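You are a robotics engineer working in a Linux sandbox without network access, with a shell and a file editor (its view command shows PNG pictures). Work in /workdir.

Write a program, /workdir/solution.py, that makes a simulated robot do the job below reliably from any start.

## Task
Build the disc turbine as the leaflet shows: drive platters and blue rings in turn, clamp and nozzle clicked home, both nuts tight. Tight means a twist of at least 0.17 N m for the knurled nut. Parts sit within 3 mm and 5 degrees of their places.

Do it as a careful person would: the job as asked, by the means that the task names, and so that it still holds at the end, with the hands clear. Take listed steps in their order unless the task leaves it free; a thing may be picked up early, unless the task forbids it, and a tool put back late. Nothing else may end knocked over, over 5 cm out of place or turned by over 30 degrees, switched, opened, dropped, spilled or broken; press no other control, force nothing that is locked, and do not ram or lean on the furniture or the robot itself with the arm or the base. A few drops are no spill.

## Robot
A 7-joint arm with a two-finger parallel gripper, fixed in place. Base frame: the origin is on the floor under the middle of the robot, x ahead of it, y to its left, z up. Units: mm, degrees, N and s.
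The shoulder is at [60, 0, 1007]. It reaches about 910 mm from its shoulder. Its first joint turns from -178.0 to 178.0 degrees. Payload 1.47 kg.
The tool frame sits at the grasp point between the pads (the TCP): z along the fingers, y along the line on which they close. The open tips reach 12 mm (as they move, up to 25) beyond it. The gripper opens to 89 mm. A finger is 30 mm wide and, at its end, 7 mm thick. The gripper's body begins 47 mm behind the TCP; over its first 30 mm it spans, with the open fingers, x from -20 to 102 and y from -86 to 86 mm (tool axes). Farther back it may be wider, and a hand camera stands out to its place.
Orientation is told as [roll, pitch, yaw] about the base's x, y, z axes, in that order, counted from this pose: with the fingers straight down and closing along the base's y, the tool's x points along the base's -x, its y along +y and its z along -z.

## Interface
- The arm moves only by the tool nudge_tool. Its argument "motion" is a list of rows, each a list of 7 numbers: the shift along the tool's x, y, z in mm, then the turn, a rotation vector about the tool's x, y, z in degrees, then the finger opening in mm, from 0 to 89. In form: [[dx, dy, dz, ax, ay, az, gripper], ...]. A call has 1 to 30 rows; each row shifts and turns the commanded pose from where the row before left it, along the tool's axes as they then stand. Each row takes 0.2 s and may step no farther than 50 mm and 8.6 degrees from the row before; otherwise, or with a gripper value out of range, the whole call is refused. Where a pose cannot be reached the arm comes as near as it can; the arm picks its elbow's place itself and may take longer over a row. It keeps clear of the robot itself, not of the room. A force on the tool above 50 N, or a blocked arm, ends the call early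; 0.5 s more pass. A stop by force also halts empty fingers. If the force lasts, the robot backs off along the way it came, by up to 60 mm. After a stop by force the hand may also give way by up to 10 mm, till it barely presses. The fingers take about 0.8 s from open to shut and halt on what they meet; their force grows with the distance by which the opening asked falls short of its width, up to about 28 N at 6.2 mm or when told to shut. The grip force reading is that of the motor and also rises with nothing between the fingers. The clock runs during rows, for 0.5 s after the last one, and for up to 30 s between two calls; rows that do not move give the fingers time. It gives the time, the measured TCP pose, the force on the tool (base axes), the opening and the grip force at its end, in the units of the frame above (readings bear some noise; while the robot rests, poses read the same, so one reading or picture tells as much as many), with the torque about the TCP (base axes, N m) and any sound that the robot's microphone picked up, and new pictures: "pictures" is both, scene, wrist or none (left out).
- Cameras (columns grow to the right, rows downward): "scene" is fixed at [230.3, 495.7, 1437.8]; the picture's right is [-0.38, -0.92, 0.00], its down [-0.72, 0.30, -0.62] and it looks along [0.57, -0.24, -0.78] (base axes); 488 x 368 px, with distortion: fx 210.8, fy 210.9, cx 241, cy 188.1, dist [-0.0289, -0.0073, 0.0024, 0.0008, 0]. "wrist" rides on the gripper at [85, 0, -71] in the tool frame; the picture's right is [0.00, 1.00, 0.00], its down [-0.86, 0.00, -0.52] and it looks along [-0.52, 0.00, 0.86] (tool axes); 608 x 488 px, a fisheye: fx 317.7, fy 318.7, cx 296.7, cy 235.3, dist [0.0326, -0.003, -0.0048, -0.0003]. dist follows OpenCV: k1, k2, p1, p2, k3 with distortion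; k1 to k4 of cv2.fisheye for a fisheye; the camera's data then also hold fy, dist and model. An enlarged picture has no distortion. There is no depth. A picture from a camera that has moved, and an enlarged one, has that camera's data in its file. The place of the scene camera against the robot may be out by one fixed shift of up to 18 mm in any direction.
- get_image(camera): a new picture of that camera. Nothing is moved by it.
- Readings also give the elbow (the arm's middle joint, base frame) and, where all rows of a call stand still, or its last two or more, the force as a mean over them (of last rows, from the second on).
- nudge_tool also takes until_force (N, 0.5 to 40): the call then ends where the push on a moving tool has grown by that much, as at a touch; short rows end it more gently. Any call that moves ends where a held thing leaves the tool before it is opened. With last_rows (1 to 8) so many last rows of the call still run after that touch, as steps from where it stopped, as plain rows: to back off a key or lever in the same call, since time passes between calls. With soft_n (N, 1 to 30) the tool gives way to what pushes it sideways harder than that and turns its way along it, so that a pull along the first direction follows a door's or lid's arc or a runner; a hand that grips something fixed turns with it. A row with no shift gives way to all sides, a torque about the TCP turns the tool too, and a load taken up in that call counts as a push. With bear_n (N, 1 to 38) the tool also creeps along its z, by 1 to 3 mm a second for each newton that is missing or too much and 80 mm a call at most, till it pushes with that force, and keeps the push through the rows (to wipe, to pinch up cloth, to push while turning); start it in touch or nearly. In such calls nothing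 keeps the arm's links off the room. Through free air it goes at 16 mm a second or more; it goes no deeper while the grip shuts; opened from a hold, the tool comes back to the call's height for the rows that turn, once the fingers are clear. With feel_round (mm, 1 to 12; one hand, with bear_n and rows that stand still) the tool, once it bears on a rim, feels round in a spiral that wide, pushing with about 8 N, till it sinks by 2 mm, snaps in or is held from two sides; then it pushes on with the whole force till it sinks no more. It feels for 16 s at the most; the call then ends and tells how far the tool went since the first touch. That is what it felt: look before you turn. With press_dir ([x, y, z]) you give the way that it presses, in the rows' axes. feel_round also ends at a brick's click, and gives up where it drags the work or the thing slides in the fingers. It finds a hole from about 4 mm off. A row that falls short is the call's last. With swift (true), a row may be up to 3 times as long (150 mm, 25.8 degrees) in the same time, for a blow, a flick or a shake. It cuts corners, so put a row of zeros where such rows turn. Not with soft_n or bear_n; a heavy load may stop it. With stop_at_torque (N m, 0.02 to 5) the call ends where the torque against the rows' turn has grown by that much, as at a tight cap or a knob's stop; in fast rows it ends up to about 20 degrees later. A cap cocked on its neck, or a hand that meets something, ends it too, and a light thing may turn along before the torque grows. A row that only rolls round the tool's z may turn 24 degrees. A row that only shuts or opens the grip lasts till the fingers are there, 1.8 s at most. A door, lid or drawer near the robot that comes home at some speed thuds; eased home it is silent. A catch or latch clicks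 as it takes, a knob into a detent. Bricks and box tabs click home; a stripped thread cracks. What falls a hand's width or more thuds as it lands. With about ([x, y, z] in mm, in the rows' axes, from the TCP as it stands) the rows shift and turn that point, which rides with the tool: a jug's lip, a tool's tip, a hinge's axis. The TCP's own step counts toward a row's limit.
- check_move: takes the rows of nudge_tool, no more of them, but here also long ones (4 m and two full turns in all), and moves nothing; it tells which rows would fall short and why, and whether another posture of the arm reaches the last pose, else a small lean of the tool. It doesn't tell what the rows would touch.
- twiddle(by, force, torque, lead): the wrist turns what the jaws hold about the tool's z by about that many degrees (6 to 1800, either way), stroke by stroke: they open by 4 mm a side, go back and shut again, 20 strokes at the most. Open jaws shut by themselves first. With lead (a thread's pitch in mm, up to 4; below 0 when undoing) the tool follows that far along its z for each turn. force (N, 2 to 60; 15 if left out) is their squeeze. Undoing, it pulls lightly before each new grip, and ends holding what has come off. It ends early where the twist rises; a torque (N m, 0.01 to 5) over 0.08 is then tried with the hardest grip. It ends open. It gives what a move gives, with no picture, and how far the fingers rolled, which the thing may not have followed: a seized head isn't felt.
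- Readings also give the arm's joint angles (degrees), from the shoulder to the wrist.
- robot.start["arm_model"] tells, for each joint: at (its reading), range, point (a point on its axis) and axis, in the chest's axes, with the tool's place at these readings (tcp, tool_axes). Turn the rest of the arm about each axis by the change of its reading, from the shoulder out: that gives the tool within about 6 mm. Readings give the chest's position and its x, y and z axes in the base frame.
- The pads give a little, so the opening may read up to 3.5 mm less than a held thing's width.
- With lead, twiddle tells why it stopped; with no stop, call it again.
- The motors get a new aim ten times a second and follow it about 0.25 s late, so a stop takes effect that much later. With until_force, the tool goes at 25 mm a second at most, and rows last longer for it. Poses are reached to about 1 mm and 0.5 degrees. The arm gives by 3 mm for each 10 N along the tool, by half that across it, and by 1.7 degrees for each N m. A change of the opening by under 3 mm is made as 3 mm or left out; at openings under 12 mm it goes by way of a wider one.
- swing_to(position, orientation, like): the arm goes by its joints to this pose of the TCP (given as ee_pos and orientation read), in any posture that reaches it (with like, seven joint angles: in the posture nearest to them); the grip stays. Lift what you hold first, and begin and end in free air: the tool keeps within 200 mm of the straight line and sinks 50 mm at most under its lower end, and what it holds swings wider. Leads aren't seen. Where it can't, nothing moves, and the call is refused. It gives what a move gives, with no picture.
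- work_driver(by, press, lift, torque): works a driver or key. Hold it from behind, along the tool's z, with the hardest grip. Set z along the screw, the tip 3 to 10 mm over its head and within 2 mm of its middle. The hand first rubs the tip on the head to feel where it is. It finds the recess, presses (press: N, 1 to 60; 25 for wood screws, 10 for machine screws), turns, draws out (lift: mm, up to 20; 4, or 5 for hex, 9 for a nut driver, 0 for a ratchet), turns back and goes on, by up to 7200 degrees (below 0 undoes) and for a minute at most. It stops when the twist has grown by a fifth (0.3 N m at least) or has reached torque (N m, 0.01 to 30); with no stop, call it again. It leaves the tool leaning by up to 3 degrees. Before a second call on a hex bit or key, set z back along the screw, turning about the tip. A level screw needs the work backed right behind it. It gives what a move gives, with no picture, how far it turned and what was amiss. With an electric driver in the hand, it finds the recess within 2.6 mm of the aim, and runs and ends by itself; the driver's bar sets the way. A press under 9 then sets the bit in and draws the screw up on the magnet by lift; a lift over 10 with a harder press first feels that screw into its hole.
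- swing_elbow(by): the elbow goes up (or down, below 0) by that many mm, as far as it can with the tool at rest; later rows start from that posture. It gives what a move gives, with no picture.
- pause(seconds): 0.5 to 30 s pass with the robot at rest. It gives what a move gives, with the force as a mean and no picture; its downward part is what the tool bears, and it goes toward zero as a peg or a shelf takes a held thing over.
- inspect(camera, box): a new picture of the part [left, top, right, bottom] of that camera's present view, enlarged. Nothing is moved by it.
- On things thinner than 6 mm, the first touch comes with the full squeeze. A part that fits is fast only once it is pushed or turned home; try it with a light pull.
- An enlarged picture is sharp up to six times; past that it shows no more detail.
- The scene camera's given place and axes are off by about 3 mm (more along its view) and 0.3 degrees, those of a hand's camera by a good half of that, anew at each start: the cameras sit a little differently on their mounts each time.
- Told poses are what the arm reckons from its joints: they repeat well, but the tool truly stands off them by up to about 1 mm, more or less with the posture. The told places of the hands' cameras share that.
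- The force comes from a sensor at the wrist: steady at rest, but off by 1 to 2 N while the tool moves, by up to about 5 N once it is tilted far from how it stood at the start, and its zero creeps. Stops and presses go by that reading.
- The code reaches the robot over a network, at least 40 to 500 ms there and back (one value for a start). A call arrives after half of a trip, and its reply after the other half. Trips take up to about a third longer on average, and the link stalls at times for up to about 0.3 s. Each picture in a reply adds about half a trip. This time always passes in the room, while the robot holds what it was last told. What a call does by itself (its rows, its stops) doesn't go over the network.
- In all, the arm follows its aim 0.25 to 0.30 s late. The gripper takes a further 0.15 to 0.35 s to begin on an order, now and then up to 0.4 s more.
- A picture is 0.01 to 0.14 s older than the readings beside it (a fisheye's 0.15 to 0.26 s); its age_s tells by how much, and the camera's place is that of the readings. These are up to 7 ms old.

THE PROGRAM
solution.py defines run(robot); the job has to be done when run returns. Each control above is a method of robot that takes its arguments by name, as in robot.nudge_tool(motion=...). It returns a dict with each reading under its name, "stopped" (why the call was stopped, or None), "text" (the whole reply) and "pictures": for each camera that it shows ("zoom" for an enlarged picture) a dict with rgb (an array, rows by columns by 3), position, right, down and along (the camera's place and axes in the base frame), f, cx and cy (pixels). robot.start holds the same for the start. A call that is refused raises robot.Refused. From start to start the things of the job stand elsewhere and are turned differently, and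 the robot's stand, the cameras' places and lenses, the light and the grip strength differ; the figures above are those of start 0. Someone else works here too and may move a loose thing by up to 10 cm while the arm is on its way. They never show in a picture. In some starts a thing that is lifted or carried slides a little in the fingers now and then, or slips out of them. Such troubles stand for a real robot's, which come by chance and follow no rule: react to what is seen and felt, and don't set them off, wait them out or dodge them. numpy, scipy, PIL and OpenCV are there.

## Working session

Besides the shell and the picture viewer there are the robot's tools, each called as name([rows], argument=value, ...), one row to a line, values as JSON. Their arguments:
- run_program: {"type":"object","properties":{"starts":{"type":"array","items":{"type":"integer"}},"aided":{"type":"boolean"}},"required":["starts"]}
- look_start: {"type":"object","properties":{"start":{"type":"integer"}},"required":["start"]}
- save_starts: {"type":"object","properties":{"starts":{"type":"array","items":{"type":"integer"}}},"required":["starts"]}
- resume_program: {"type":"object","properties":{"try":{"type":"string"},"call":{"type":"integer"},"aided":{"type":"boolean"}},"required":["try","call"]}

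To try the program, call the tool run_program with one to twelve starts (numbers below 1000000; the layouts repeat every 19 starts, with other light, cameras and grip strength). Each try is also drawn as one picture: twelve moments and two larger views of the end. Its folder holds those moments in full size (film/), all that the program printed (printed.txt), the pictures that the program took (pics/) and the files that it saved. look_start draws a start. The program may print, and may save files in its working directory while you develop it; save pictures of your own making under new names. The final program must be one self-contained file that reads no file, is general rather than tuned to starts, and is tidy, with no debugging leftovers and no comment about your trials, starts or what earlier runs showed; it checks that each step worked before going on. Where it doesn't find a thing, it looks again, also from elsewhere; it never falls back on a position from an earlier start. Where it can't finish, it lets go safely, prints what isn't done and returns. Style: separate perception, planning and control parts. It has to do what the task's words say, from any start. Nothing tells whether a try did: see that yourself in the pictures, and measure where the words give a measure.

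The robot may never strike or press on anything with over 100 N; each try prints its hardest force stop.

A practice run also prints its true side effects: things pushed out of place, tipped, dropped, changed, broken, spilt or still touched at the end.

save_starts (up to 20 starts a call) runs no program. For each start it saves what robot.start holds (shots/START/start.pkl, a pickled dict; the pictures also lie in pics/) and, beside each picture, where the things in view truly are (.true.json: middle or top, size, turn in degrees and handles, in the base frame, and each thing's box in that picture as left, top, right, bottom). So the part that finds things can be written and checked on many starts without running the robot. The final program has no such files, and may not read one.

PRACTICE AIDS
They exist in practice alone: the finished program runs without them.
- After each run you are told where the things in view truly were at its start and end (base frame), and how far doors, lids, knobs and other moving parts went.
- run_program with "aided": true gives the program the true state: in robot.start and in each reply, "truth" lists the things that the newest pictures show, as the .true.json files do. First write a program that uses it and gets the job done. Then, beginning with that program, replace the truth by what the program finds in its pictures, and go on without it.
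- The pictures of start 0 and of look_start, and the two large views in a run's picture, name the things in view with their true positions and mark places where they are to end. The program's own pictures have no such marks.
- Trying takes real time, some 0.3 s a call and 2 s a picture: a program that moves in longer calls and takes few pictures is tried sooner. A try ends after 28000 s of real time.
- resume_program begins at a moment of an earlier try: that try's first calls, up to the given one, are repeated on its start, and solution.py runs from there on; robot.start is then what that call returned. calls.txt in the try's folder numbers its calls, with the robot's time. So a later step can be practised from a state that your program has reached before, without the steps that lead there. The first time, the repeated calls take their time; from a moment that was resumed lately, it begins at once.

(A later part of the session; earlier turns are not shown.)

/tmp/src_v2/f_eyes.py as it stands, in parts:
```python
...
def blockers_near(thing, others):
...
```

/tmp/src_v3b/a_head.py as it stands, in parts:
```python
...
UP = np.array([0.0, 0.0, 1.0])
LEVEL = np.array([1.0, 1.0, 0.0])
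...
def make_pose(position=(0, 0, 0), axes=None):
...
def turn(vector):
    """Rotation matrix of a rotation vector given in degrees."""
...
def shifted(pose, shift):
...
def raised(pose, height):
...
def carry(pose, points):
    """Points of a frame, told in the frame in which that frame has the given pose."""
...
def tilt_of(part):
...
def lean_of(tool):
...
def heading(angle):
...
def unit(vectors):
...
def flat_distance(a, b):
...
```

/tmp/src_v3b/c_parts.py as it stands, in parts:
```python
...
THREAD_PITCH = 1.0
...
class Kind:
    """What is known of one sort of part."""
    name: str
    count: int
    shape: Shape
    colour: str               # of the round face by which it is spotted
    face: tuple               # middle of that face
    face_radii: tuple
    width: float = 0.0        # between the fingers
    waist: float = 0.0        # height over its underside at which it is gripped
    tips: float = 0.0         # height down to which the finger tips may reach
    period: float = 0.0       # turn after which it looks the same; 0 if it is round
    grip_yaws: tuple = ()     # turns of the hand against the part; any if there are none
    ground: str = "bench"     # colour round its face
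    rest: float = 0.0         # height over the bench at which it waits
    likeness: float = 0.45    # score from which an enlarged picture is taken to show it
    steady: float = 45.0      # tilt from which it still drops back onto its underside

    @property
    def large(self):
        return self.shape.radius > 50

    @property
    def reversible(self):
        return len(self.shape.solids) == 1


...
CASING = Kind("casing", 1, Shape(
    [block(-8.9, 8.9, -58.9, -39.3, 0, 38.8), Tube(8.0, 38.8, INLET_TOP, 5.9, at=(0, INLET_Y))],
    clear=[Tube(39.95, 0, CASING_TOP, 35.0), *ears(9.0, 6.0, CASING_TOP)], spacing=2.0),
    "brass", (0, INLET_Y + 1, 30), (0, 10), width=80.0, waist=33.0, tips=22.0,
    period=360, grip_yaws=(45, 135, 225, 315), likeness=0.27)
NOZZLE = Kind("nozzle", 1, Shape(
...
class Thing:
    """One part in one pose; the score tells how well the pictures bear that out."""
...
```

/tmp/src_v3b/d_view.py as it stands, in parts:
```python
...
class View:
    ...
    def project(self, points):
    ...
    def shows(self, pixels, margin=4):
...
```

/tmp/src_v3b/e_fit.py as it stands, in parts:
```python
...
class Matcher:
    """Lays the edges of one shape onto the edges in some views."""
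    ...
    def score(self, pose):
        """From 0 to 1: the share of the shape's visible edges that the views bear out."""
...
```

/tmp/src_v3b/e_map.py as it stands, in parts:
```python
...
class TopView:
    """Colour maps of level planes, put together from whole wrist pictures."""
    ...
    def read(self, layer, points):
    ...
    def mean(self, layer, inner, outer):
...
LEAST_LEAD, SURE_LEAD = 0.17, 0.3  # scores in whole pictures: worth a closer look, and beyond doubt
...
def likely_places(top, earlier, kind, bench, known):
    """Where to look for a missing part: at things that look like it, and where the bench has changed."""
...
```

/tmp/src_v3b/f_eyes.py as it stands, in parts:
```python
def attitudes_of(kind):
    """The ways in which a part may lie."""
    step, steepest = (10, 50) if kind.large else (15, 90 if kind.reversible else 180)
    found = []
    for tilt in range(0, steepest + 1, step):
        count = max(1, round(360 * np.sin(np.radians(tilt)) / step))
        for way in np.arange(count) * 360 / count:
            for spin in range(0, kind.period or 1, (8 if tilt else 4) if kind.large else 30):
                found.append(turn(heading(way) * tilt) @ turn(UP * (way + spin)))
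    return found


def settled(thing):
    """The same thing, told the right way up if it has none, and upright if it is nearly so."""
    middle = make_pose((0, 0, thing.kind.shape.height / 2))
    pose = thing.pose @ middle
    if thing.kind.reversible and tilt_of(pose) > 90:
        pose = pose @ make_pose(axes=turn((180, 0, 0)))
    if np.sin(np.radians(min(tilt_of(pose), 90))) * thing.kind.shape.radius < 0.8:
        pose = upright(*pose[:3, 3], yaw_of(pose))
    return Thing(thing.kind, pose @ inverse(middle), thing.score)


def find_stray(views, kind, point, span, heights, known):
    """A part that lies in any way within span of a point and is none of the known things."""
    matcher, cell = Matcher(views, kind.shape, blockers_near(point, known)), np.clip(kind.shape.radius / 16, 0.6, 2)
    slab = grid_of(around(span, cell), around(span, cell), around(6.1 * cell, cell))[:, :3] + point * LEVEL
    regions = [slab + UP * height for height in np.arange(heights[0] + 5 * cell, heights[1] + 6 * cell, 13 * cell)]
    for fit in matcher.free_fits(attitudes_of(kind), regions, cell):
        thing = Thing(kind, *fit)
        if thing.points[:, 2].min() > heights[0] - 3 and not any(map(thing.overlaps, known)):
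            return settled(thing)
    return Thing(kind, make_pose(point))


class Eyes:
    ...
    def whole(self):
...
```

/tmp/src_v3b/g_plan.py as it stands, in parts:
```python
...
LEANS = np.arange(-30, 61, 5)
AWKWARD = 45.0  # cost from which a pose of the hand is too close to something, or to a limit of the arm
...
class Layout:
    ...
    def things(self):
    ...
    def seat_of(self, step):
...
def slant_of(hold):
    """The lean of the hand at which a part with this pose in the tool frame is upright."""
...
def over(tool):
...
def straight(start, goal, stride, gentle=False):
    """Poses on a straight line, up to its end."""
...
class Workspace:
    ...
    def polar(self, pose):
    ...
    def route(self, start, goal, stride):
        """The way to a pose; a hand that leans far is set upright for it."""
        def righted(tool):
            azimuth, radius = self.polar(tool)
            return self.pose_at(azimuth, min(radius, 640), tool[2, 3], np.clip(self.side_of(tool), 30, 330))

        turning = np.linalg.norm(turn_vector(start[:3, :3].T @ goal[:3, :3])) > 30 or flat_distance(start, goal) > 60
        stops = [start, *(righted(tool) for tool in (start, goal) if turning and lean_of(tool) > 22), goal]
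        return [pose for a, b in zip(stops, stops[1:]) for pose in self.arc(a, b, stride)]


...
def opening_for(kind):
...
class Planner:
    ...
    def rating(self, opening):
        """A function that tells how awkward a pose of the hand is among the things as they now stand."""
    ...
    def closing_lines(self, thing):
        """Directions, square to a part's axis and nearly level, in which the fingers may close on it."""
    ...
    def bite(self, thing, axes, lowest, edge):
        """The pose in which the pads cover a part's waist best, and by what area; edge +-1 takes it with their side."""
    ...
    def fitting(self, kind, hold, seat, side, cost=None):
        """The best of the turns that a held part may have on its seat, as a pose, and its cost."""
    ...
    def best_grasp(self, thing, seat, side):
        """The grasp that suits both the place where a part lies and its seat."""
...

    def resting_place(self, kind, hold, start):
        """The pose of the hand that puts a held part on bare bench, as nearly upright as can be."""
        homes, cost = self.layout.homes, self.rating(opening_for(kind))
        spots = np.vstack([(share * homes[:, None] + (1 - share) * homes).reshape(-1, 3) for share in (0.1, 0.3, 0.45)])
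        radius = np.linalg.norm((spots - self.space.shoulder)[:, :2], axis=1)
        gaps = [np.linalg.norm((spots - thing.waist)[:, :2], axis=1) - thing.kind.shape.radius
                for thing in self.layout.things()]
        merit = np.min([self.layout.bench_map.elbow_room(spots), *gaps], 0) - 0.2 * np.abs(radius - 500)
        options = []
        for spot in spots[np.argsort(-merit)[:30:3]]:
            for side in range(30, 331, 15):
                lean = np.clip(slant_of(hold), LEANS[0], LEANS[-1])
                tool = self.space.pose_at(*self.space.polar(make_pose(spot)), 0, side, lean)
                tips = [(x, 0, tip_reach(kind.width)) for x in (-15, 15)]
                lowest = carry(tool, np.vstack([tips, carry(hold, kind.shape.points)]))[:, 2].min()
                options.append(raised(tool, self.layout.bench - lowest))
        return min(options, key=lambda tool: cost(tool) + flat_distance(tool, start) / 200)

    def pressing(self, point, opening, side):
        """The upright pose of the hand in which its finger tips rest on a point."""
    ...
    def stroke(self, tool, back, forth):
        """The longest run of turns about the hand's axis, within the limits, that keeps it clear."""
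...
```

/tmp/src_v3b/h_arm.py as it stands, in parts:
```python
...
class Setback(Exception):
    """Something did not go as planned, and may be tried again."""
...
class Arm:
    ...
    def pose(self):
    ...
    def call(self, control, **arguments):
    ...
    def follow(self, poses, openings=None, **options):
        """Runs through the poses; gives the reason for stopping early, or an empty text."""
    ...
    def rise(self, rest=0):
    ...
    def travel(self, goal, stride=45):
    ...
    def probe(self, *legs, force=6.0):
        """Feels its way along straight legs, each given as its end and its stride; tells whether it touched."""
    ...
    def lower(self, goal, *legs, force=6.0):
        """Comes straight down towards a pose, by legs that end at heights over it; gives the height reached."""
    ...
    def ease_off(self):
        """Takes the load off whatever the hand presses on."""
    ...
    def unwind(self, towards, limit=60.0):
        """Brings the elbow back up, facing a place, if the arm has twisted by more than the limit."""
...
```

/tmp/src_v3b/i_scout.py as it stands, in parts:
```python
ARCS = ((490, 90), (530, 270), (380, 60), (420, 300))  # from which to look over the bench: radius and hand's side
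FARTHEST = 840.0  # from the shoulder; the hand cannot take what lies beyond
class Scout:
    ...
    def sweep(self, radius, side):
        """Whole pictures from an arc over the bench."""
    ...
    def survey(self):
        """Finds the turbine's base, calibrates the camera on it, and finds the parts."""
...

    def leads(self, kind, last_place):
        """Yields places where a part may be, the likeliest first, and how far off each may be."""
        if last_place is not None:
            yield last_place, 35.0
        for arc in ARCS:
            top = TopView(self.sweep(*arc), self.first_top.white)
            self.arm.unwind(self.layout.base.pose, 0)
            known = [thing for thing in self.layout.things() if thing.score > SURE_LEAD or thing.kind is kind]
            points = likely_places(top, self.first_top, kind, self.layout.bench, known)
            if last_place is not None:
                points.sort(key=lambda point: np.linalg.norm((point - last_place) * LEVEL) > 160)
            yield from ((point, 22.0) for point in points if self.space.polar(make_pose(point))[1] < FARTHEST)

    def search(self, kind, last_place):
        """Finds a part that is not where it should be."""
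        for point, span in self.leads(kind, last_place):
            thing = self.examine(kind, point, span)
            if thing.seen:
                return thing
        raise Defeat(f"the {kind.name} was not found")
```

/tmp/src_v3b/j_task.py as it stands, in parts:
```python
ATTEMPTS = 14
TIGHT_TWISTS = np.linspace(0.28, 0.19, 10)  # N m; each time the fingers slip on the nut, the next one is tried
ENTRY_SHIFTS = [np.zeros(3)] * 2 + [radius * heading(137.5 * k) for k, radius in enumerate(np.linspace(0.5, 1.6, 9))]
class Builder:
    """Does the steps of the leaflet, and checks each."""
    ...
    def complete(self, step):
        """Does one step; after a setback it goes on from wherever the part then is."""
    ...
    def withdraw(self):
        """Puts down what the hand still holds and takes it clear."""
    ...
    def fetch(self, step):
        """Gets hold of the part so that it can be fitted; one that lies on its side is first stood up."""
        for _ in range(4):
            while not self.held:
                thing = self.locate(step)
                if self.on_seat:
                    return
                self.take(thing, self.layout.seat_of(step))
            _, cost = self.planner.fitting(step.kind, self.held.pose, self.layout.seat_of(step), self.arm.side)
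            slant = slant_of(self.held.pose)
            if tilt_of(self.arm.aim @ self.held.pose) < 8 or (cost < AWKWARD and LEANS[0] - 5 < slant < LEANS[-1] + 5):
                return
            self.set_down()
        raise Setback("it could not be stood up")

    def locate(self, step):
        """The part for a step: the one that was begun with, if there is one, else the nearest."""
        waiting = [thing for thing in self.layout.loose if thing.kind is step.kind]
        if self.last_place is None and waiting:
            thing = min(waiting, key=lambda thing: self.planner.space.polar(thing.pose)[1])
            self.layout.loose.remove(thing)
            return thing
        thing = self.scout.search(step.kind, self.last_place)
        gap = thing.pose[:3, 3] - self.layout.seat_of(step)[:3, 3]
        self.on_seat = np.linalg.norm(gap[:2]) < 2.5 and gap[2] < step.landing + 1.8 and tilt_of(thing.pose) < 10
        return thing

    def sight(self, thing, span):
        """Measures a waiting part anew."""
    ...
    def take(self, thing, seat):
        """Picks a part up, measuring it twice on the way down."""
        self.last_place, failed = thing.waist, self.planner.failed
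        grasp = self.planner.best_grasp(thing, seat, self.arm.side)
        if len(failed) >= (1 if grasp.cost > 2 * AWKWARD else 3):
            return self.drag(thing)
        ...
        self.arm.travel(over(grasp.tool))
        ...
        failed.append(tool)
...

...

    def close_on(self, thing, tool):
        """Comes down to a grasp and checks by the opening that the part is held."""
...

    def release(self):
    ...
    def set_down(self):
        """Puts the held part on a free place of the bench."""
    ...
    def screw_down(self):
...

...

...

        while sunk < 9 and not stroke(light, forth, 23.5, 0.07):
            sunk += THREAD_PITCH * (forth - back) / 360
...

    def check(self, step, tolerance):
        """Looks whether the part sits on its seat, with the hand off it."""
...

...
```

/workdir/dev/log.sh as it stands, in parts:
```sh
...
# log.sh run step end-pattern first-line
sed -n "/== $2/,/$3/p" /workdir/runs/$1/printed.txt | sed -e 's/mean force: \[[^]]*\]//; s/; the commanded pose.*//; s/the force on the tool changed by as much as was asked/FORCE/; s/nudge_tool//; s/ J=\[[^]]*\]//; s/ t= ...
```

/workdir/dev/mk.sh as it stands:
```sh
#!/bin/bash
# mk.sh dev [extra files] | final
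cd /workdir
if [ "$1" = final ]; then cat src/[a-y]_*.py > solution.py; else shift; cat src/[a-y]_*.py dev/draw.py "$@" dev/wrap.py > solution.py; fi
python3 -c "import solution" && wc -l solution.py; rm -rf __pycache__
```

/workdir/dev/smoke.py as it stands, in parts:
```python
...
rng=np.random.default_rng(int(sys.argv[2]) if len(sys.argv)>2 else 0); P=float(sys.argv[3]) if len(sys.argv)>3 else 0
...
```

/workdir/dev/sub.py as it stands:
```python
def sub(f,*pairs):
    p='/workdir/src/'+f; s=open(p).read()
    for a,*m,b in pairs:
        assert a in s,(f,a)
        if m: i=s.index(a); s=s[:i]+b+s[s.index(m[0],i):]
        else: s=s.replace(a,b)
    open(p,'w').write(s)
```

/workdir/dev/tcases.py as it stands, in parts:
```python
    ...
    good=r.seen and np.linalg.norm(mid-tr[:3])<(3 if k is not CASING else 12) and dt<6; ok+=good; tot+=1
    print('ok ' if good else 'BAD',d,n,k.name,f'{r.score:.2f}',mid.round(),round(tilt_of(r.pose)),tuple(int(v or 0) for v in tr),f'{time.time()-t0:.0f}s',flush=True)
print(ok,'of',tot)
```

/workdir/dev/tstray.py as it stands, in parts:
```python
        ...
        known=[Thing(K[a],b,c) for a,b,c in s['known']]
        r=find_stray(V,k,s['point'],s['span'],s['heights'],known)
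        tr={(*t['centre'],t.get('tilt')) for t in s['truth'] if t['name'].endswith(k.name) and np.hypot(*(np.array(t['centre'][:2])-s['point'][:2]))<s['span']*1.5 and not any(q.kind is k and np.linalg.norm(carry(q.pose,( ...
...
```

```bash
cd /workdir; python3 - <<'E'
exec(open('/workdir/dev/sub.py').read())
sub('c_parts.py',('''    steady: float = 45.0      # tilt from which it still drops back onto its underside
''','''    steady: float = 45.0      # tilt from which it still drops back onto its underside
    flanks: tuple = ()        # headings in its own frame that may point down when a large part lies on its side
'''),('likeness=0.27)','likeness=0.27, flanks=(53, 127, 223, 270, 317))'))
sub('f_eyes.py',('def attitudes_of','def settled','''def attitudes_of(kind):
    """The ways in which a part may lie."""
    step, steepest = (10, 50) if kind.large else (15, 90 if kind.reversible else 180)
    found = []
    for tilt in range(0, steepest + 1, step):
        count = max(1, round(360 * np.sin(np.radians(tilt)) / step))
        for way in np.arange(count) * 360 / count:
            for spin in range(0, kind.period or 1, (8 if tilt else 4) if kind.large else 30):
                found.append(turn(heading(way) * tilt) @ turn(UP * (way + spin)))
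    if kind.flanks:
        upsets = [180 * heading(0), *(90 * heading(flank + 90 + roll) for flank in kind.flanks for roll in (-4, 4))]
        found += [turn(UP * yaw) @ turn(upset) for upset in upsets for yaw in range(0, 360, 4)]
    return found


'''),
('''        if thing.points[:, 2].min() > heights[0] - 3 and not''','''        in_sight = all(view.shows(view.project(thing.points)).mean() > 0.7 for view in views)
        if in_sight and thing.points[:, 2].min() > heights[0] - 3 and not'''))
sub('i_scout.py',('    def leads(','    def search(','''    def leads(self, kind, last_place):
        """Yields places where a part may be, the likeliest first, and how far off each may be."""
        if last_place is not None:
            yield last_place, 55.0 if kind.large else 35.0
        span, visited = 55.0 if kind is CASING else 22.0, []
        for arc in ARCS:
            top = TopView(self.sweep(*arc), self.first_top.white)
            self.arm.unwind(self.layout.base.pose, 0)
            known = [thing for thing in self.layout.things() if thing.score > SURE_LEAD or thing.kind is kind]
            points = likely_places(top, self.first_top, kind, self.layout.bench, known)
            if last_place is not None:
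                points.sort(key=lambda point: np.linalg.norm((point - last_place) * LEVEL) > 160)
            for place in map(make_pose, points):
                fresh = all(flat_distance(place, other) > span / 2 for other in visited)
                if fresh and self.space.polar(place)[1] < FARTHEST:
                    visited.append(place)
                    yield place[:3, 3], span

'''))
sub('g_plan.py',('''        """The way to a pose; a hand that leans far is set upright for it."""''','''        """The way to a pose; a hand that leans or reaches far is drawn in and set upright for it."""'''),
('''        stops = [start, *(righted(tool) for tool in (start, goal) if turning and lean_of(tool) > 22), goal]
''','''        strained = [tool for tool in (start, goal) if lean_of(tool) > 22 or self.space.polar(tool)[1] > 680]
        stops = [start, *map(righted, strained if turning else []), goal]
'''),
('''    def resting_place(''','''    def tipping(self, thing, side):
        """The poses between which shut fingers tip a part that lies on its side onto its underside."""
        start = self.pressing(carry(thing.pose, UP * (thing.kind.shape.height + 24)) + 5 * UP, 0.0, side)
        return start, shifted(start, 30 * UP - 65 * unit(thing.pose[:3, 2] * LEVEL))

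    def resting_place('''))
sub('j_task.py',('''        grasp = self.planner.best_grasp(thing, seat, self.arm.side)
        if len(failed)''','''        if thing.kind.flanks and abs(tilt_of(thing.pose) - 90) < 30:
            return self.tip_up(thing)
        grasp = self.planner.best_grasp(thing, seat, self.arm.side)
        if len(failed)'''),
('''    def close_on(''','''    def tip_up(self, thing):
        """Rights a part that lies on its side and is too wide for the fingers that way."""
        start, end = self.planner.tipping(thing, self.arm.side)
        self.arm.opening = 0.0
        self.arm.travel(over(start))
        short = self.arm.lower(start, (0, 4.0), force=4.0)
        self.arm.ease_off()
        if short < 25 and not self.arm.probe((end, 3.0)):
            self.last_place = carry(thing.pose, -UP * thing.kind.width / 2)
        self.arm.rise(rest=5)

    def close_on('''),
('''        for _ in range(4):
            while not self.held:
                thing = self.locate(step)
                if self.on_seat:
                    return
                self.take(thing, self.layout.seat_of(step))
''','    def locate(','''        for _ in range(8):
            if not self.held:
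                thing = self.locate(step)
                if self.on_seat:
                    return
                self.take(thing, self.layout.seat_of(step))
            elif self.can_be_fitted(step):
                return
            else:
                self.set_down()
        raise Setback("it could not be stood up")

    def can_be_fitted(self, step):
        _, cost = self.planner.fitting(step.kind, self.held.pose, self.layout.seat_of(step), self.arm.side)
        within_leans = LEANS[0] - 5 < slant_of(self.held.pose) < LEANS[-1] + 5
        return tilt_of(self.arm.aim @ self.held.pose) < 8 or (cost < AWKWARD and within_leans)

'''),
('''        while sunk < 9 and''','    def check(','''        for twist in TIGHT_TWISTS.tolist():
            while sunk < 9 and not stroke(light, forth, 23.5, 0.07):
                sunk += THREAD_PITCH * (forth - back) / 360
            if stroke(0.0, min(back + 58, forth), 2.0, twist):
                return
        raise Setback("it did not come tight")

'''),
('np.linspace(0.28, 0.19, 10)','np.linspace(0.28, 0.2, 12)'))
E
cat > /tmp/t3.py <<'E'
s=open('/workdir/dev/tstray.py').read().replace("s['point'],s['span'],s['heights']","s['point'],55.0,s['heights']"); exec(s)
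E
python3 /tmp/t3.py 018_start198:1,2,23,24
```

```text
018_start198 1 casing [ 318. -460.  785.] 0.38 [ 345.2 -469.1  778.4] 90 truth set() 121s
018_start198 2 casing [ 338. -446.  785.] 0.33 [ 344.9 -469.   779.3] 90 truth set() 118s
018_start198 23 casing [ 426. -730.  785.] 0.23 [ 441.7 -773.4  783.9] 52 truth set() 119s
018_start198 24 casing [ 413. -713.  838.] 0.30 [ 396.9 -720.6  840.2] 52 truth set() 127s
```

View /tmp/a.png

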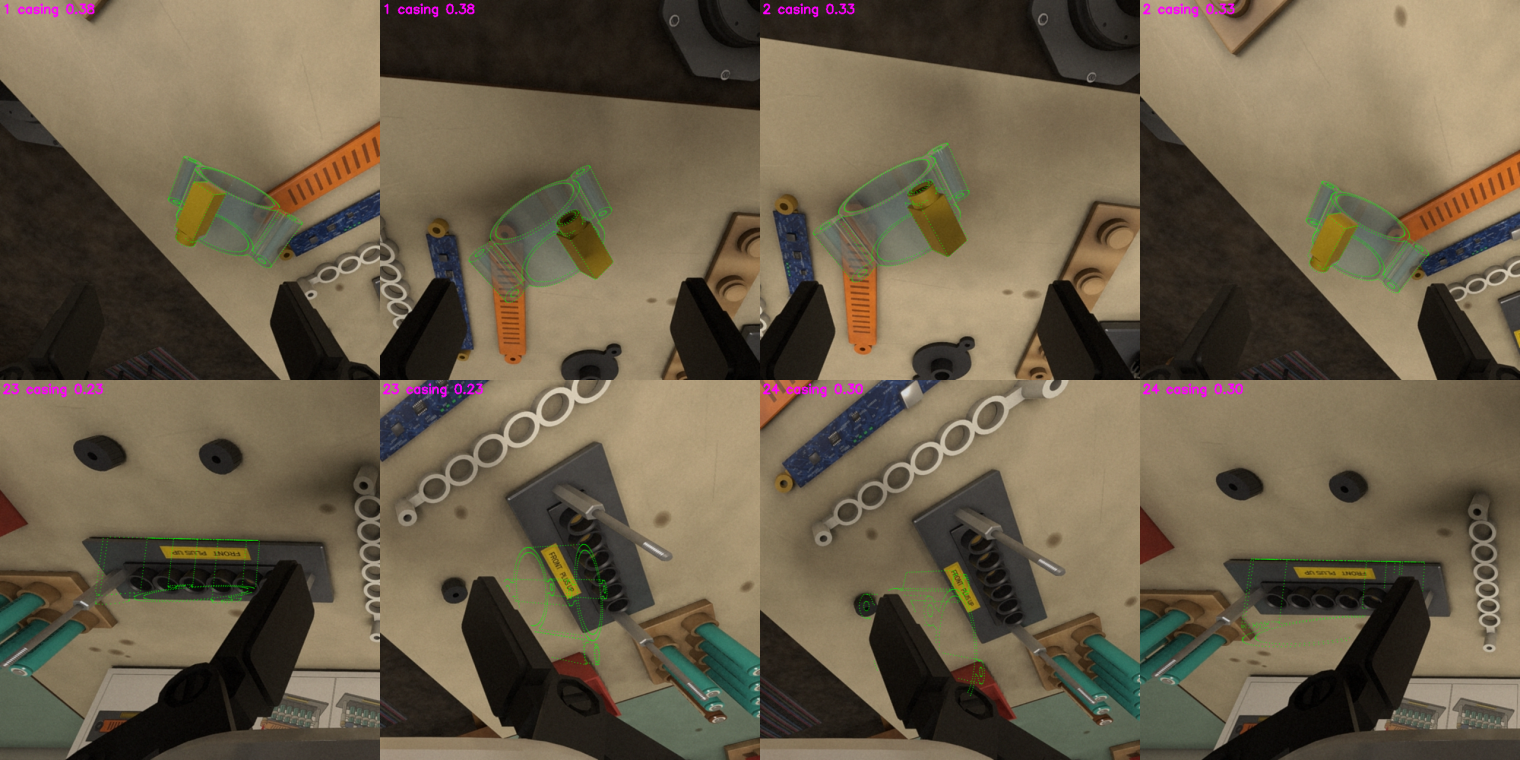

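```bash
cd /workdir; python3 - <<'E'
exec(open('/workdir/dev/sub.py').read())
sub('f_eyes.py',('''        in_sight = all(view.shows(view.project(thing.points)).mean() > 0.7 for view in views)
        if in_sight and thing.points[:, 2].min() > heights[0] - 3 and not''','''        weakest = min(Matcher([view], kind.shape, matcher.blockers).score(thing.pose) for view in views)
        plausible = weakest > 0.6 * kind.likeness and thing.points[:, 2].min() > heights[0] - 3
        if plausible and not'''))
s=open('dev/tcases.py').read()
s=s.replace("f'{r.score:.2f}',mid","f'{r.score:.2f}',[round(Matcher([v],k.shape,blockers_near(s['point'],known)).score(r.pose)/k.likeness,2) for v in V],mid")
open('dev/tcases.py','w').write(s)
E
export OMP_NUM_THREADS=1; nohup python3 dev/tcases.py nut,hub,platter,ring,clamp,cover > /tmp/c0 2>&1 &
python3 /tmp/t3.py 018_start198:2,24,48,3
```

```text
018_start198 2 casing [ 338. -446.  785.] 0.33 [ 344.9 -469.   779.3] 90 truth set() 132s
018_start198 24 casing [ 413. -713.  838.] 0.00 [ 413.  -713.4  860.7] 0 truth set() 136s
018_start198 48 casing [ 424. -722.  785.] 0.00 [ 424.  -722.   807.2] 0 truth set() 128s
018_start198 3 casing [372. 112. 745.] 0.00 [372.  112.  767.2] 0 truth set() 139s
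```

```bash
cd /workdir; sleep 240; sed 's/_start//' /tmp/c0 | cut -d']' -f1 | paste - - | cut -c1-110; cat dev/smoke.py
```

```text
ok  01442 1 nut 0.64 [1.39, 1.57	ok  01544 0 hub 0.71 [1.53, 1.63
ok  01544 2 ring 0.56 [1.43, 1.07	ok  01544 3 platter 0.68 [1.6, 1.42
ok  01544 5 ring 0.71 [1.48, 1.66	ok  01544 7 clamp 0.79 [1.77, 1.73
ok  01545 8 cover 0.62 [1.46, 1.62	ok  01545 9 nut 0.55 [1.24, 1.45
ok  01545 11 nut 0.57 [1.39, 1.41	ok  01545 22 nut 0.61 [1.46, 1.54
ok  01545 23 nut 0.57 [1.37, 1.43	ok  01545 24 nut 0.57 [1.49, 1.28
ok  01546 0 platter 0.81 [1.8, 1.79	ok  01546 2 ring 0.80 [1.84, 1.73
ok  01546 4 platter 0.69 [1.69, 1.38	ok  01546 5 platter 0.73 [1.71, 1.53
ok  01546 6 platter 0.74 [1.55, 1.73	ok  01546 7 platter 0.72 [1.74, 1.44
ok  01546 9 ring 0.71 [1.46, 1.58	ok  01546 11 ring 0.73 [1.42, 1.82
ok  01548 0 hub 0.73 [1.64, 1.6	ok  01548 3 platter 0.68 [1.68, 1.32
ok  01548 4 platter 0.69 [1.53, 1.54	ok  01548 5 ring 0.62 [1.19, 1.59
ok  01548 6 platter 0.78 [1.92, 1.55	ok  01548 7 ring 0.74 [1.77, 1.47
ok  01743 16 cover 0.68 [1.74, 1.67	ok  01743 18 nut 0.59 [1.35, 1.55
ok  01745 17 cover 0.57 [1.38, 1.46	ok  01745 20 nut 0.44 [0.99, 1.17
BAD 01745 27 nut 0.37 [0.87, 0.92	ok  01745 28 nut 0.42 [1.03, 1.02
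ok  01746 0 platter 0.79 [1.77, 1.76	ok  01746 2 ring 0.70 [1.69, 1.4
ok  01746 3 platter 0.79 [1.64, 1.87	ok  01747 17 cover 0.69 [1.77, 1.68
ok  01747 19 nut 0.53 [1.2, 1.42	ok  01747 22 nut 0.63 [1.45, 1.58
ok  01749 16 cover 0.70 [1.67, 1.86	ok  01749 17 nut 0.61 [1.55, 1.35
39 of 40	
"""Runs solution.py against a crude stand-in: recorded pictures for the survey, then fits that always agree."""
import sys,pickle,os,numpy as np,cv2,runpy
d=sys.argv[1]; L=pickle.load(open(f'/workdir/runs/{d}/log.pkl','rb'))
for _,_,r in L:
    for p in r['pictures'].values(): p['rgb']=cv2.imdecode(p['rgb'],1)
os.makedirs('/tmp/smoke_start114',exist_ok=True); os.chdir('/tmp/smoke_start114')
G={'__name__':'__main__'}; exec(compile(open('/workdir/solution.py').read(),'solution.py','exec'),G); globals().update({k:v for k,v in G.items() if k[0]!='_'})
rng=np.random.default_rng(int(sys.argv[2]) if len(sys.argv)>2 else 0); P=float(sys.argv[3]) if len(sys.argv)>3 else 0
B=[]; init=Builder.__init__
def _i(s,r): init(s,r); B.append(s)
Builder.__init__=_i
class Fake:
    class Refused(Exception): pass
    def __init__(s):
        s.start=L[0][2]; s.w=89; s.set(s.start['ee_pos'],s.start['orientation'])
        s.whole=[r for n,_,r in L if n=='get_image'][:9]; s.zoom=[r for n,_,r in L if n=='inspect'][:4]; s.i=s.j=0
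    def set(s,p,o): s.T=make_pose(p,Rotation.from_euler('xyz',o,degrees=True).as_matrix()@FINGERS_DOWN)
    def reply(s,stopped=None,**k):
        return {**s.start,'pictures':{},'truth':[],'ee_pos':s.T[:3,3].round(1).tolist(),'orientation':Rotation.from_matrix(s.T[:3,:3]@FINGERS_DOWN).as_euler('xyz',degrees=True).round(1).tolist(),'width':s.w,'stopped':stopped,'text':'','joint angles':[0,0,0,110,0,70,B[0].arm.side-180],**k}
    def swing_to(s,position,orientation,like): s.set(position,orientation); return s.reply()
    def pause(s,seconds): return s.reply()
    def get_image(s,camera): s.i+=1; return s.whole[(s.i-1)%9]
    def inspect(s,camera,box): s.j+=1; return s.zoom[(s.j-1)%4]
    def nudge_tool(s,motion,until_force=None,stop_at_torque=None,bear_n=None):
        assert 1<=len(motion)<=30
        for r in motion:
            assert np.linalg.norm(r[:3])<=50 and (np.linalg.norm(r[3:6])<=8.6 or np.hypot(*r[3:5])<1e-3 and abs(r[5])<=24) and 0<=r[6]<=89,r
            s.T=s.T@make_pose(r[:3],turn(r[3:6])); s.w=max(r[6],B[0].steps[0].kind.width-.2) if B[0].steps else r[6]
            if until_force and r[6]==14 and s.T[2,3]<740+15.3+tip_reach(14): return s.reply('force')
        if B[0].layout.bench_map and rng.random()<P: return s.reply('blocked')
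        return s.reply('torque' if stop_at_torque else None,**({'heard':'snap'} if len(motion)==2 and not until_force else {}))
bf,ff=Matcher.best_fit,Matcher.free_fits
def _bf(s,g,*a,**k):
    if not B[0].layout.bench_map: return bf(s,g,*a,**k)
    return g[0] if len(a)>1 and a[1]==(1,1,3,2,2,3) else g[len(g)//2],(.8 if rng.random()>P else .1)
Matcher.best_fit=_bf
Matcher.free_fits=lambda s,a,regions,cell:[(make_pose(regions[0].mean(0)*LEVEL+UP*775,a[rng.integers(len(a))] if rng.random()<.4 else None),.8 if rng.random()<.8 else .1)]
run(Fake())
```

```bash
cd /workdir; cat > dev/e9.py <<'E'


_full = run
def run(robot):
    global ARCS, ATTEMPTS
    import os
    s = int(os.environ.get('S9') or os.getcwd().split('start')[-1]); rng = np.random.default_rng(s)
    if s >= 100: return _full(robot)
    ARCS, ATTEMPTS = ARCS[:1], 6
    b = Builder(robot); a = b.arm; pl = b.planner
    b.scout.survey()
    st = {q.name: q for q in b.steps}
    th = b.locate(st['casing'])
    a.travel(over(pl.best_grasp(th, b.layout.seat_of(st['casing']), a.side).tool)); th = b.sight(th, 9.0)
    rate = pl.rating(89)
    def at(line, lean):
        down = -UP; return pl.bite(th, np.column_stack([np.cross(line, down), line, down]) @ turn((0, lean, 0)), 741, 0)[0]
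    tool = min((at(l, -28) for l in pl.closing_lines(th)), key=lambda t: rate(t) + rate(raised(t, 50) @ make_pose(axes=turn((0, 85, 0)))))
    a.travel(over(tool)); b.close_on(th, tool); a.rise()
    a.run(straight(a.aim, a.aim @ make_pose(axes=turn((0, 85, 0))), 20))
    a.probe((raised(a.aim, -110), 4.0), force=3.0); b.release(); a.call(robot.pause, seconds=2); b.eyes.whole()
    place = b.last_place
    if s % 3 == 0:
        th = b.scout.search(CASING, place); b.tip_up(Thing(CASING, th.pose @ make_pose(UP * 44.7, turn((180, 0, 0))))); place = b.last_place; b.eyes.whole()
    loc = b.locate
    def locate(step):
        if b.last_place is None and step.kind is CASING: b.last_place = place
        return loc(step)
    b.locate = locate
    b.complete(st['casing'])
    state = {'n': None}; follow = a.follow
    def dropping(poses, openings=None, **o):
        if state['n'] is not None and b.held and len(poses) > 3:
            state['n'] -= 1
            if state['n'] < 0:
                state['n'] = None
                k = min(int(rng.integers(6, 9)), len(poses) - 1)
                follow(poses[:k + 2], ([a.opening] * (k - 1) + [opening_for(b.held.kind)] * 3)[:len(poses)], **o)
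                a.call(robot.pause, seconds=2); b.eyes.whole()
                print(f'drop: at {a.pose[:3,3].round()}')
                return 'dropped for the test'
        return follow(poses, openings, **o)
    a.follow = dropping
    for name in ('nozzle', 'cover'):
        state['n'] = int(rng.choice([0, 1]))
        try: b.complete(st[name])
        except Defeat as e: print('defeat:', e); b.withdraw()
E
sed -i 's/^Matcher.best_fit=_bf/Matcher.best_fit=_bf; _sc=Matcher.score; Matcher.score=lambda s,p: .8 if B[0].layout.bench_map else _sc(s,p)/' dev/smoke.py
dev/mk.sh dev dev/e9.py; (S9=54 timeout 500 python3 dev/smoke.py 016_start47 3 0.0 2>&1 | grep -v "^#\|^  " | tail -12 | cut -c1-200 | sed 's/  */ /g') & (timeout 500 python3 dev/smoke.py 016_start47 1 0.03 2>&1 | grep -v "^#" | tail -4 | cut -c1-200 | sed 's/  */ /g'); wait
```

```text
2148 solution.py
Traceback (most recent call last):
AttributeError: 'Workspace' object has no attribute 'space'

 ^^^^^^^^^^
AttributeError: 'Workspace' object has no attribute 'space'

 
```

```bash
cd /workdir; sed -i 's/lean_of(tool) > 22 or self.space.polar(tool)\[1\] > 680/lean_of(tool) > 22 or self.polar(tool)[1] > 680/' src/g_plan.py; dev/mk.sh dev dev/e9.py; (S9=54 timeout 500 python3 dev/smoke.py 016_start47 3 0.0 2>&1 | grep -v "^#\|^  " | tail -12 | cut -c1-200 | sed 's/  */ /g') & (timeout 500 python3 dev/smoke.py 016_start47 1 0.03 2>&1 | grep -v "^#" | tail -4 | cut -c1-200 | sed 's/  */ /g'); wait
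```

```text
2148 solution.py
Traceback (most recent call last):
Setback: the fingers did not close on it

 lower [ 0. -0. -0.1]
 error [0. 0. 0.] 0.0
The turbine is built.
 
```

```bash
cd /workdir; sed -i "s/    th = b.locate(st\['casing'\])/    b.steps = [st['casing']]; th = b.locate(st['casing'])/; s/        try: b.complete(st\[name\])/        b.steps = [st[name]]\n        try: b.complete(st[name])/" dev/e9.py; dev/mk.sh dev dev/e9.py; for sd in 3 5; do (S9=54 timeout 500 python3 dev/smoke.py 016_start47 $sd 0.0 2>&1 | grep -v "^#\|^  " | tail -12 | cut -c1-200 | sed 's/  */ /g') & done; wait
```

```text
2149 solution.py
== casing
== nozzle
drop: at [437. 443. 861.]
nozzle: dropped for the test
== cover
drop: at [704. 286. 874.]
cover: dropped for the test
== casing
== nozzle
drop: at [437. 443. 861.]
nozzle: dropped for the test
== cover
drop: at [704. 286. 874.]
cover: dropped for the test
```

run_program(starts=[53,54,55,56], aided=true)

```text
start 53: the program ran to its end; ended at 98 s after 37 calls; force stops 0; side effects: none; picture: runs/019_start53/film.png
truly, at the start (base frame, mm): turbine base middle [620.0, 188.0, 779.0], turned -74.0 degrees; rotor hub middle [508.0, 154.0, 759.0], turned 0.0 degrees; drive platter middle [498.0, 428.0, 762.0], turned -91.0 degrees; spacer ring middle [437.0, 32.0, 760.0], turned -90.0 degrees; drive platter middle [540.0, 336.0, 762.0], turned -91.0 degrees; spacer ring middle [495.0, 32.0, 760.0], turned -90.0 degrees; drive platter middle [584.0, 428.0, 762.0], turned -91.0 degrees; spacer ring middle [553.0, 32.0, 760.0], turned -90.0 degrees; drive platter middle [626.0, 335.0, 762.0], turned -91.0 degrees; spacer ring middle [611.0, 32.0, 760.0], turned -90.0 degrees; drive platter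 middle [670.0, 427.0, 762.0], turned -91.0 degrees; turbine casing middle [456.0, -95.0, 762.0], turned 146.0 degrees; turbine cover middle [708.0, -107.0, 751.0], turned -104.0 degrees; platter clamp middle [748.0, 18.0, 745.0], turned 169.0 degrees; air nozzle middle [498.0, 232.0, 756.0], turned 133.0 degrees; knurled nut middle [434.0, 171.0, 750.0], turned 163.0 degrees
truly, at the end (base frame, mm): turbine base middle [620.0, 188.0, 779.0], turned -74.0 degrees; rotor hub middle [508.0, 154.0, 759.0], turned 0.0 degrees; drive platter middle [498.0, 428.0, 762.0], turned -91.0 degrees; spacer ring middle [437.0, 32.0, 760.0], turned -90.0 degrees; drive platter middle [540.0, 336.0, 762.0], turned -91.0 degrees; spacer ring middle [495.0, 32.0, 760.0], turned -90.0 degrees; drive platter middle [584.0, 428.0, 762.0], turned -91.0 degrees; spacer ring middle [553.0, 32.0, 760.0], turned -90.0 degrees; drive platter middle [626.0, 335.0, 762.0], turned -91.0 degrees; spacer ring middle [611.0, 32.0, 760.0], turned -90.0 degrees; drive platter middle [670.0, 427.0, 762.0], turned -91.0 degrees; turbine casing middle [538.0, -80.0, 762.0], turned 150.0 degrees; turbine cover middle [708.0, -107.0, 751.0], turned -104.0 degrees; platter clamp middle [748.0, 18.0, 745.0], turned 169.0 degrees; air nozzle middle [498.0, 232.0, 756.0], turned 133.0 degrees; knurled nut middle [434.0, 171.0, 750.0], turned 163.0 degrees
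2, 23, -39, 126, 42, 62, 23] mean force: [-0.12, -0.27, -0.07]
Traceback (most recent call last):
  File "solution.py", line 2144, in run
    try: _run(_Proxy(robot))
         ~~~~^^^^^^^^^^^^^^^
  File "solution.py", line 2043, in run
    a.travel(over(tool)); b.close_on(th, tool); a.rise()
                          ~~~~~~~~~~^^^^^^^^^^
  File "solution.py", line 1843, in close_on
    raise Setback("the fingers did not close on it")
<run_path>.Setback: the fingers did not close on it

                                                                                                                                                                                                                                                                                                                                                                                                                                                                                                                                                                                                                                                                                                                                                                                                                                                                                                                                                                                                                                                                                                                                                                                                                                                                                                                                                                                                                                                                                                                                                                                                                                                                                                                                                                                                                                                                                                                                                                                     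                                                                                  real 149 calls 38

start 54: the program ran to its end; ended at 102 s after 38 calls; force stops 0; side effects: none; picture: runs/019_start54/film.png
truly, at the start (base frame, mm): turbine base middle [417.0, 197.0, 779.0], turned 52.0 degrees; rotor hub middle [457.0, 519.0, 759.0], turned -96.0 degrees; drive platter middle [194.0, 328.0, 762.0], turned -45.0 degrees; spacer ring middle [497.0, 119.0, 760.0], turned -50.0 degrees; drive platter middle [290.0, 293.0, 762.0], turned -45.0 degrees; spacer ring middle [542.0, 156.0, 760.0], turned -50.0 degrees; drive platter middle [255.0, 388.0, 762.0], turned -45.0 degrees; spacer ring middle [586.0, 192.0, 760.0], turned -50.0 degrees; drive platter middle [351.0, 353.0, 762.0], turned -45.0 degrees; spacer ring middle [631.0, 229.0, 760.0], turned -50.0 degrees; drive platter middle [316.0, 449.0, 762.0], turned -45.0 degrees; turbine casing middle [576.0, 9.0, 762.0], turned 37.0 degrees; turbine cover middle [718.0, 78.0, 751.0], turned -37.0 degrees; platter clamp middle [617.0, 332.0, 745.0], turned -123.0 degrees; air nozzle middle [561.0, 406.0, 756.0], turned -134.0 degrees; knurled nut middle [501.0, 398.0, 750.0], turned -62.0 degrees
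truly, at the end (base frame, mm): turbine base middle [417.0, 197.0, 779.0], turned 52.0 degrees; rotor hub middle [457.0, 519.0, 759.0], turned -96.0 degrees; drive platter middle [194.0, 328.0, 762.0], turned -45.0 degrees; spacer ring middle [497.0, 119.0, 760.0], turned -50.0 degrees; drive platter middle [290.0, 293.0, 762.0], turned -45.0 degrees; spacer ring middle [542.0, 156.0, 760.0], turned -50.0 degrees; drive platter middle [255.0, 388.0, 762.0], turned -45.0 degrees; spacer ring middle [586.0, 192.0, 760.0], turned -50.0 degrees; drive platter middle [351.0, 353.0, 762.0], turned -45.0 degrees; spacer ring middle [631.0, 229.0, 760.0], turned -50.0 degrees; drive platter middle [316.0, 449.0, 762.0], turned -45.0 degrees; turbine casing middle [576.0, 9.0, 762.0], turned 37.0 degrees; turbine cover middle [718.0, 78.0, 751.0], turned -37.0 degrees; platter clamp middle [617.0, 332.0, 745.0], turned -123.0 degrees; knurled nut middle [501.0, 398.0, 750.0], turned -62.0 degrees; knurled nut middle [785.0, 238.0, 750.0], turned -43.0 degrees
19, 26, 13, 119, 36, 41, 62] mean force: [-0.36, -0.36, -0.06]
Traceback (most recent call last):
  File "solution.py", line 2144, in run
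    try: _run(_Proxy(robot))
         ~~~~^^^^^^^^^^^^^^^
  File "solution.py", line 2043, in run
    a.travel(over(tool)); b.close_on(th, tool); a.rise()
                          ~~~~~~~~~~^^^^^^^^^^
  File "solution.py", line 1843, in close_on
    raise Setback("the fingers did not close on it")
<run_path>.Setback: the fingers did not close on it

                                                                                                                                                                                                                                                                                                                                                                                                                                                                                                                                                                                                                                                                                                                                                                                                                                                                                                                                                                                                                                                                                                                                                                                                                                                                                                                                                                                                                                                                                                                                                                                                                                                                                                                                                                                                                                                                                                                                                                                                                                                                       real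 147 calls 39

start 55: the program ran to its end; ended at 93 s after 38 calls; force stops 0; side effects: none; picture: runs/019_start55/film.png
truly, at the start (base frame, mm): turbine base middle [527.0, 218.0, 779.0], turned -47.0 degrees; rotor hub middle [453.0, 86.0, 759.0], turned -125.0 degrees; drive platter middle [333.0, 359.0, 762.0], turned -44.0 degrees; spacer ring middle [534.0, 13.0, 760.0], turned -45.0 degrees; drive platter middle [429.0, 327.0, 762.0], turned -44.0 degrees; spacer ring middle [575.0, 54.0, 760.0], turned -45.0 degrees; drive platter middle [393.0, 422.0, 762.0], turned -44.0 degrees; spacer ring middle [616.0, 95.0, 760.0], turned -45.0 degrees; drive platter middle [489.0, 389.0, 762.0], turned -44.0 degrees; spacer ring middle [657.0, 136.0, 760.0], turned -45.0 degrees; drive platter middle [452.0, 484.0, 762.0], turned -44.0 degrees; turbine casing middle [655.0, -79.0, 762.0], turned -129.0 degrees; turbine cover middle [765.0, 83.0, 751.0], turned 142.0 degrees; platter clamp middle [712.0, 16.0, 745.0], turned 37.0 degrees; air nozzle middle [708.0, 222.0, 756.0], turned 108.0 degrees; knurled nut middle [643.0, 260.0, 750.0], turned -55.0 degrees
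truly, at the end (base frame, mm): turbine base middle [527.0, 218.0, 779.0], turned -47.0 degrees; rotor hub middle [453.0, 86.0, 759.0], turned -125.0 degrees; drive platter middle [333.0, 359.0, 762.0], turned -44.0 degrees; spacer ring middle [534.0, 13.0, 760.0], turned -45.0 degrees; drive platter middle [429.0, 327.0, 762.0], turned -44.0 degrees; spacer ring middle [575.0, 54.0, 760.0], turned -45.0 degrees; drive platter middle [393.0, 422.0, 762.0], turned -44.0 degrees; spacer ring middle [616.0, 95.0, 760.0], turned -45.0 degrees; drive platter middle [489.0, 389.0, 762.0], turned -44.0 degrees; spacer ring middle [657.0, 136.0, 760.0], turned -45.0 degrees; drive platter middle [452.0, 484.0, 762.0], turned -44.0 degrees; turbine casing middle [655.0, -79.0, 762.0], turned -129.0 degrees; turbine cover middle [765.0, 83.0, 751.0], turned 142.0 degrees; platter clamp middle [712.0, 16.0, 745.0], turned 37.0 degrees; air nozzle middle [708.0, 222.0, 756.0], turned 108.0 degrees; knurled nut middle [643.0, 260.0, 750.0], turned -55.0 degrees
-9, 49, -12, 78, 36, 71, 49] mean force: [-1.04, -0.39, -0.08]
Traceback (most recent call last):
  File "solution.py", line 2144, in run
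    try: _run(_Proxy(robot))
         ~~~~^^^^^^^^^^^^^^^
  File "solution.py", line 2043, in run
    a.travel(over(tool)); b.close_on(th, tool); a.rise()
                          ~~~~~~~~~~^^^^^^^^^^
  File "solution.py", line 1843, in close_on
    raise Setback("the fingers did not close on it")
<run_path>.Setback: the fingers did not close on it

                                                                                                                                                                                                                                                                                                                                                                                                                                                                                                                                                                                                                                                                                                                                                                                                                                                                                                                                                                                                                                                                                                                                                                                                                                                                                                                                                                                                                                                                                                                                                                                                                                                                                                                                                                                                                                                                                                                                                                                                                                                                       real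 139 calls 39

start 56: the program ran to its end; ended at 105 s after 39 calls; force stops 0; side effects: none; picture: runs/019_start56/film.png
truly, at the start (base frame, mm): turbine base middle [486.0, 401.0, 779.0], turned -52.0 degrees; rotor hub middle [490.0, 139.0, 759.0], turned -42.0 degrees; drive platter middle [237.0, 492.0, 762.0], turned -46.0 degrees; spacer ring middle [551.0, 231.0, 760.0], turned -39.0 degrees; drive platter middle [331.0, 455.0, 762.0], turned -46.0 degrees; spacer ring middle [587.0, 276.0, 760.0], turned -39.0 degrees; drive platter middle [299.0, 552.0, 762.0], turned -46.0 degrees; spacer ring middle [624.0, 321.0, 760.0], turned -39.0 degrees; drive platter middle [393.0, 515.0, 762.0], turned -46.0 degrees; spacer ring middle [660.0, 366.0, 760.0], turned -39.0 degrees; drive platter middle [361.0, 611.0, 762.0], turned -46.0 degrees; turbine casing middle [625.0, 124.0, 762.0], turned -60.0 degrees; turbine cover middle [761.0, 285.0, 751.0], turned -139.0 degrees; platter clamp middle [402.0, 188.0, 745.0], turned -154.0 degrees; air nozzle middle [444.0, 298.0, 756.0], turned 28.0 degrees; knurled nut middle [400.0, 286.0, 750.0], turned -66.0 degrees
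truly, at the end (base frame, mm): turbine base middle [486.0, 401.0, 779.0], turned -52.0 degrees; rotor hub middle [490.0, 139.0, 759.0], turned -42.0 degrees; drive platter middle [237.0, 492.0, 762.0], turned -46.0 degrees; spacer ring middle [551.0, 231.0, 760.0], turned -39.0 degrees; drive platter middle [331.0, 455.0, 762.0], turned -46.0 degrees; drive platter middle [299.0, 552.0, 762.0], turned -46.0 degrees; drive platter middle [393.0, 515.0, 762.0], turned -46.0 degrees; drive platter middle [361.0, 611.0, 762.0], turned -46.0 degrees; turbine casing middle [625.0, 124.0, 762.0], turned -60.0 degrees; turbine cover middle [761.0, 285.0, 751.0], turned -139.0 degrees; platter clamp middle [402.0, 188.0, 745.0], turned -154.0 degrees; knurled nut middle [400.0, 286.0, 750.0], turned -66.0 degrees; pack cover middle [762.0, 111.0, 744.0], turned 45.0 degrees; ring holder middle [620.0, 317.0, 751.0], turned -39.0 degrees; charge board middle [808.0, 65.0, 745.0], turned 45.0 degrees; cell spacer middle [850.0, 23.0, 753.0], turned 45.0 degrees
[31, 50, -15, 77, -12, 71, -50] mean force: [0.55, -1.23, 0.3]
Traceback (most recent call last):
  File "solution.py", line 2144, in run
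    try: _run(_Proxy(robot))
         ~~~~^^^^^^^^^^^^^^^
  File "solution.py", line 2043, in run
    a.travel(over(tool)); b.close_on(th, tool); a.rise()
                          ~~~~~~~~~~^^^^^^^^^^
  File "solution.py", line 1843, in close_on
    raise Setback("the fingers did not close on it")
<run_path>.Setback: the fingers did not close on it

                                                                                                                                                                                                                                                                                                                                                                                                                                                                                                                                                                                                                                                                                                                                                                                                                                                                                                                                                                                                                                                                                                                                                                                                                                                                                                                                                                                                                                                                                                                                                                                                                                                                                                                                                                                                                                                                                                                                                                                                                                                                       real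 149 calls 40
```

```bash
cd /workdir; for s in 54 55 56; do grep -B4 "^Traceback" runs/019_start$s/printed.txt | sed -e 's/mean force: \[[^]]*\]//; s/; the commanded pose.*//; s/nudge_tool//; s/ J=\[[^]]*\]//; s/ r[0-9]* / /; s/, /,/g' | cut -c1-170; done
```

```text
#36  {'motion': 8} t=95.5 p=[570.0,14.7,880.2] o=[0.1,-28.2,81.7] F=[-0.3,-0.5,-0.1] T=[0.06,-0.04,-0.01] w=13.6 g=0.1 
#37  {'motion': 23,'until_force': 6.0} t=101.0 p=[568.9,14.8,782.2] o=[0.1,-28.1,81.7] F=[-0.4,-0.4,-0.1] T=[0.05,-0.05,-0.02] w=13.6 g=0.0 
   lower [-0.6 -0.6 -1.1]
#38  {'motion': 1} t=102.4 p=[568.8,14.8,782.4] o=[0.1,-28.1,81.7] F=[-0.3,-0.5,0.0] T=[0.05,-0.04,-0.02] w=0.0 g=22.9 
Traceback (most recent call last):
#36  {'motion': 8} t=86.3 p=[662.5,-86.3,880.7] o=[0.0,-27.8,95.7] F=[-1.1,-0.6,-0.2] T=[0.08,-0.14,-0.08] w=14.1 g=0.1 
#37  {'motion': 23,'until_force': 6.0} t=91.6 p=[662.7,-86.4,782.2] o=[0.0,-27.8,95.7] F=[-1.0,-0.2,-0.2] T=[0.02,-0.13,-0.06] w=14.1 g=0.1 
   lower [-0.2 -0.3 -0.7]
#38  {'motion': 1} t=93.1 p=[662.7,-86.4,782.2] o=[0.0,-27.8,95.7] F=[-1.0,-0.3,0.1] T=[0.03,-0.13,-0.06] w=0.0 g=23.0 
Traceback (most recent call last):
#37  {'motion': 3} t=97.8 p=[633.9,130.0,880.4] o=[-0.1,-27.8,-104.6] F=[0.1,-1.5,-0.2] T=[0.2,0.01,-0.03] w=13.7 g=0.0 
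#38  {'motion': 23,'until_force': 6.0} t=103.2 p=[634.1,130.5,782.4] o=[-0.1,-27.8,-104.6] F=[0.6,-1.1,0.3] T=[0.19,0.08,-0.06] w=13.7 g=0.1 
   lower [ 0.3 -0.  -0.7]
#39  {'motion': 1} t=104.5 p=[634.0,130.5,782.3] o=[-0.1,-27.8,-104.6] F=[0.5,-1.2,0.3] T=[0.21,0.05,-0.06] w=0.0 g=22.5 
Traceback (most recent call last):
```

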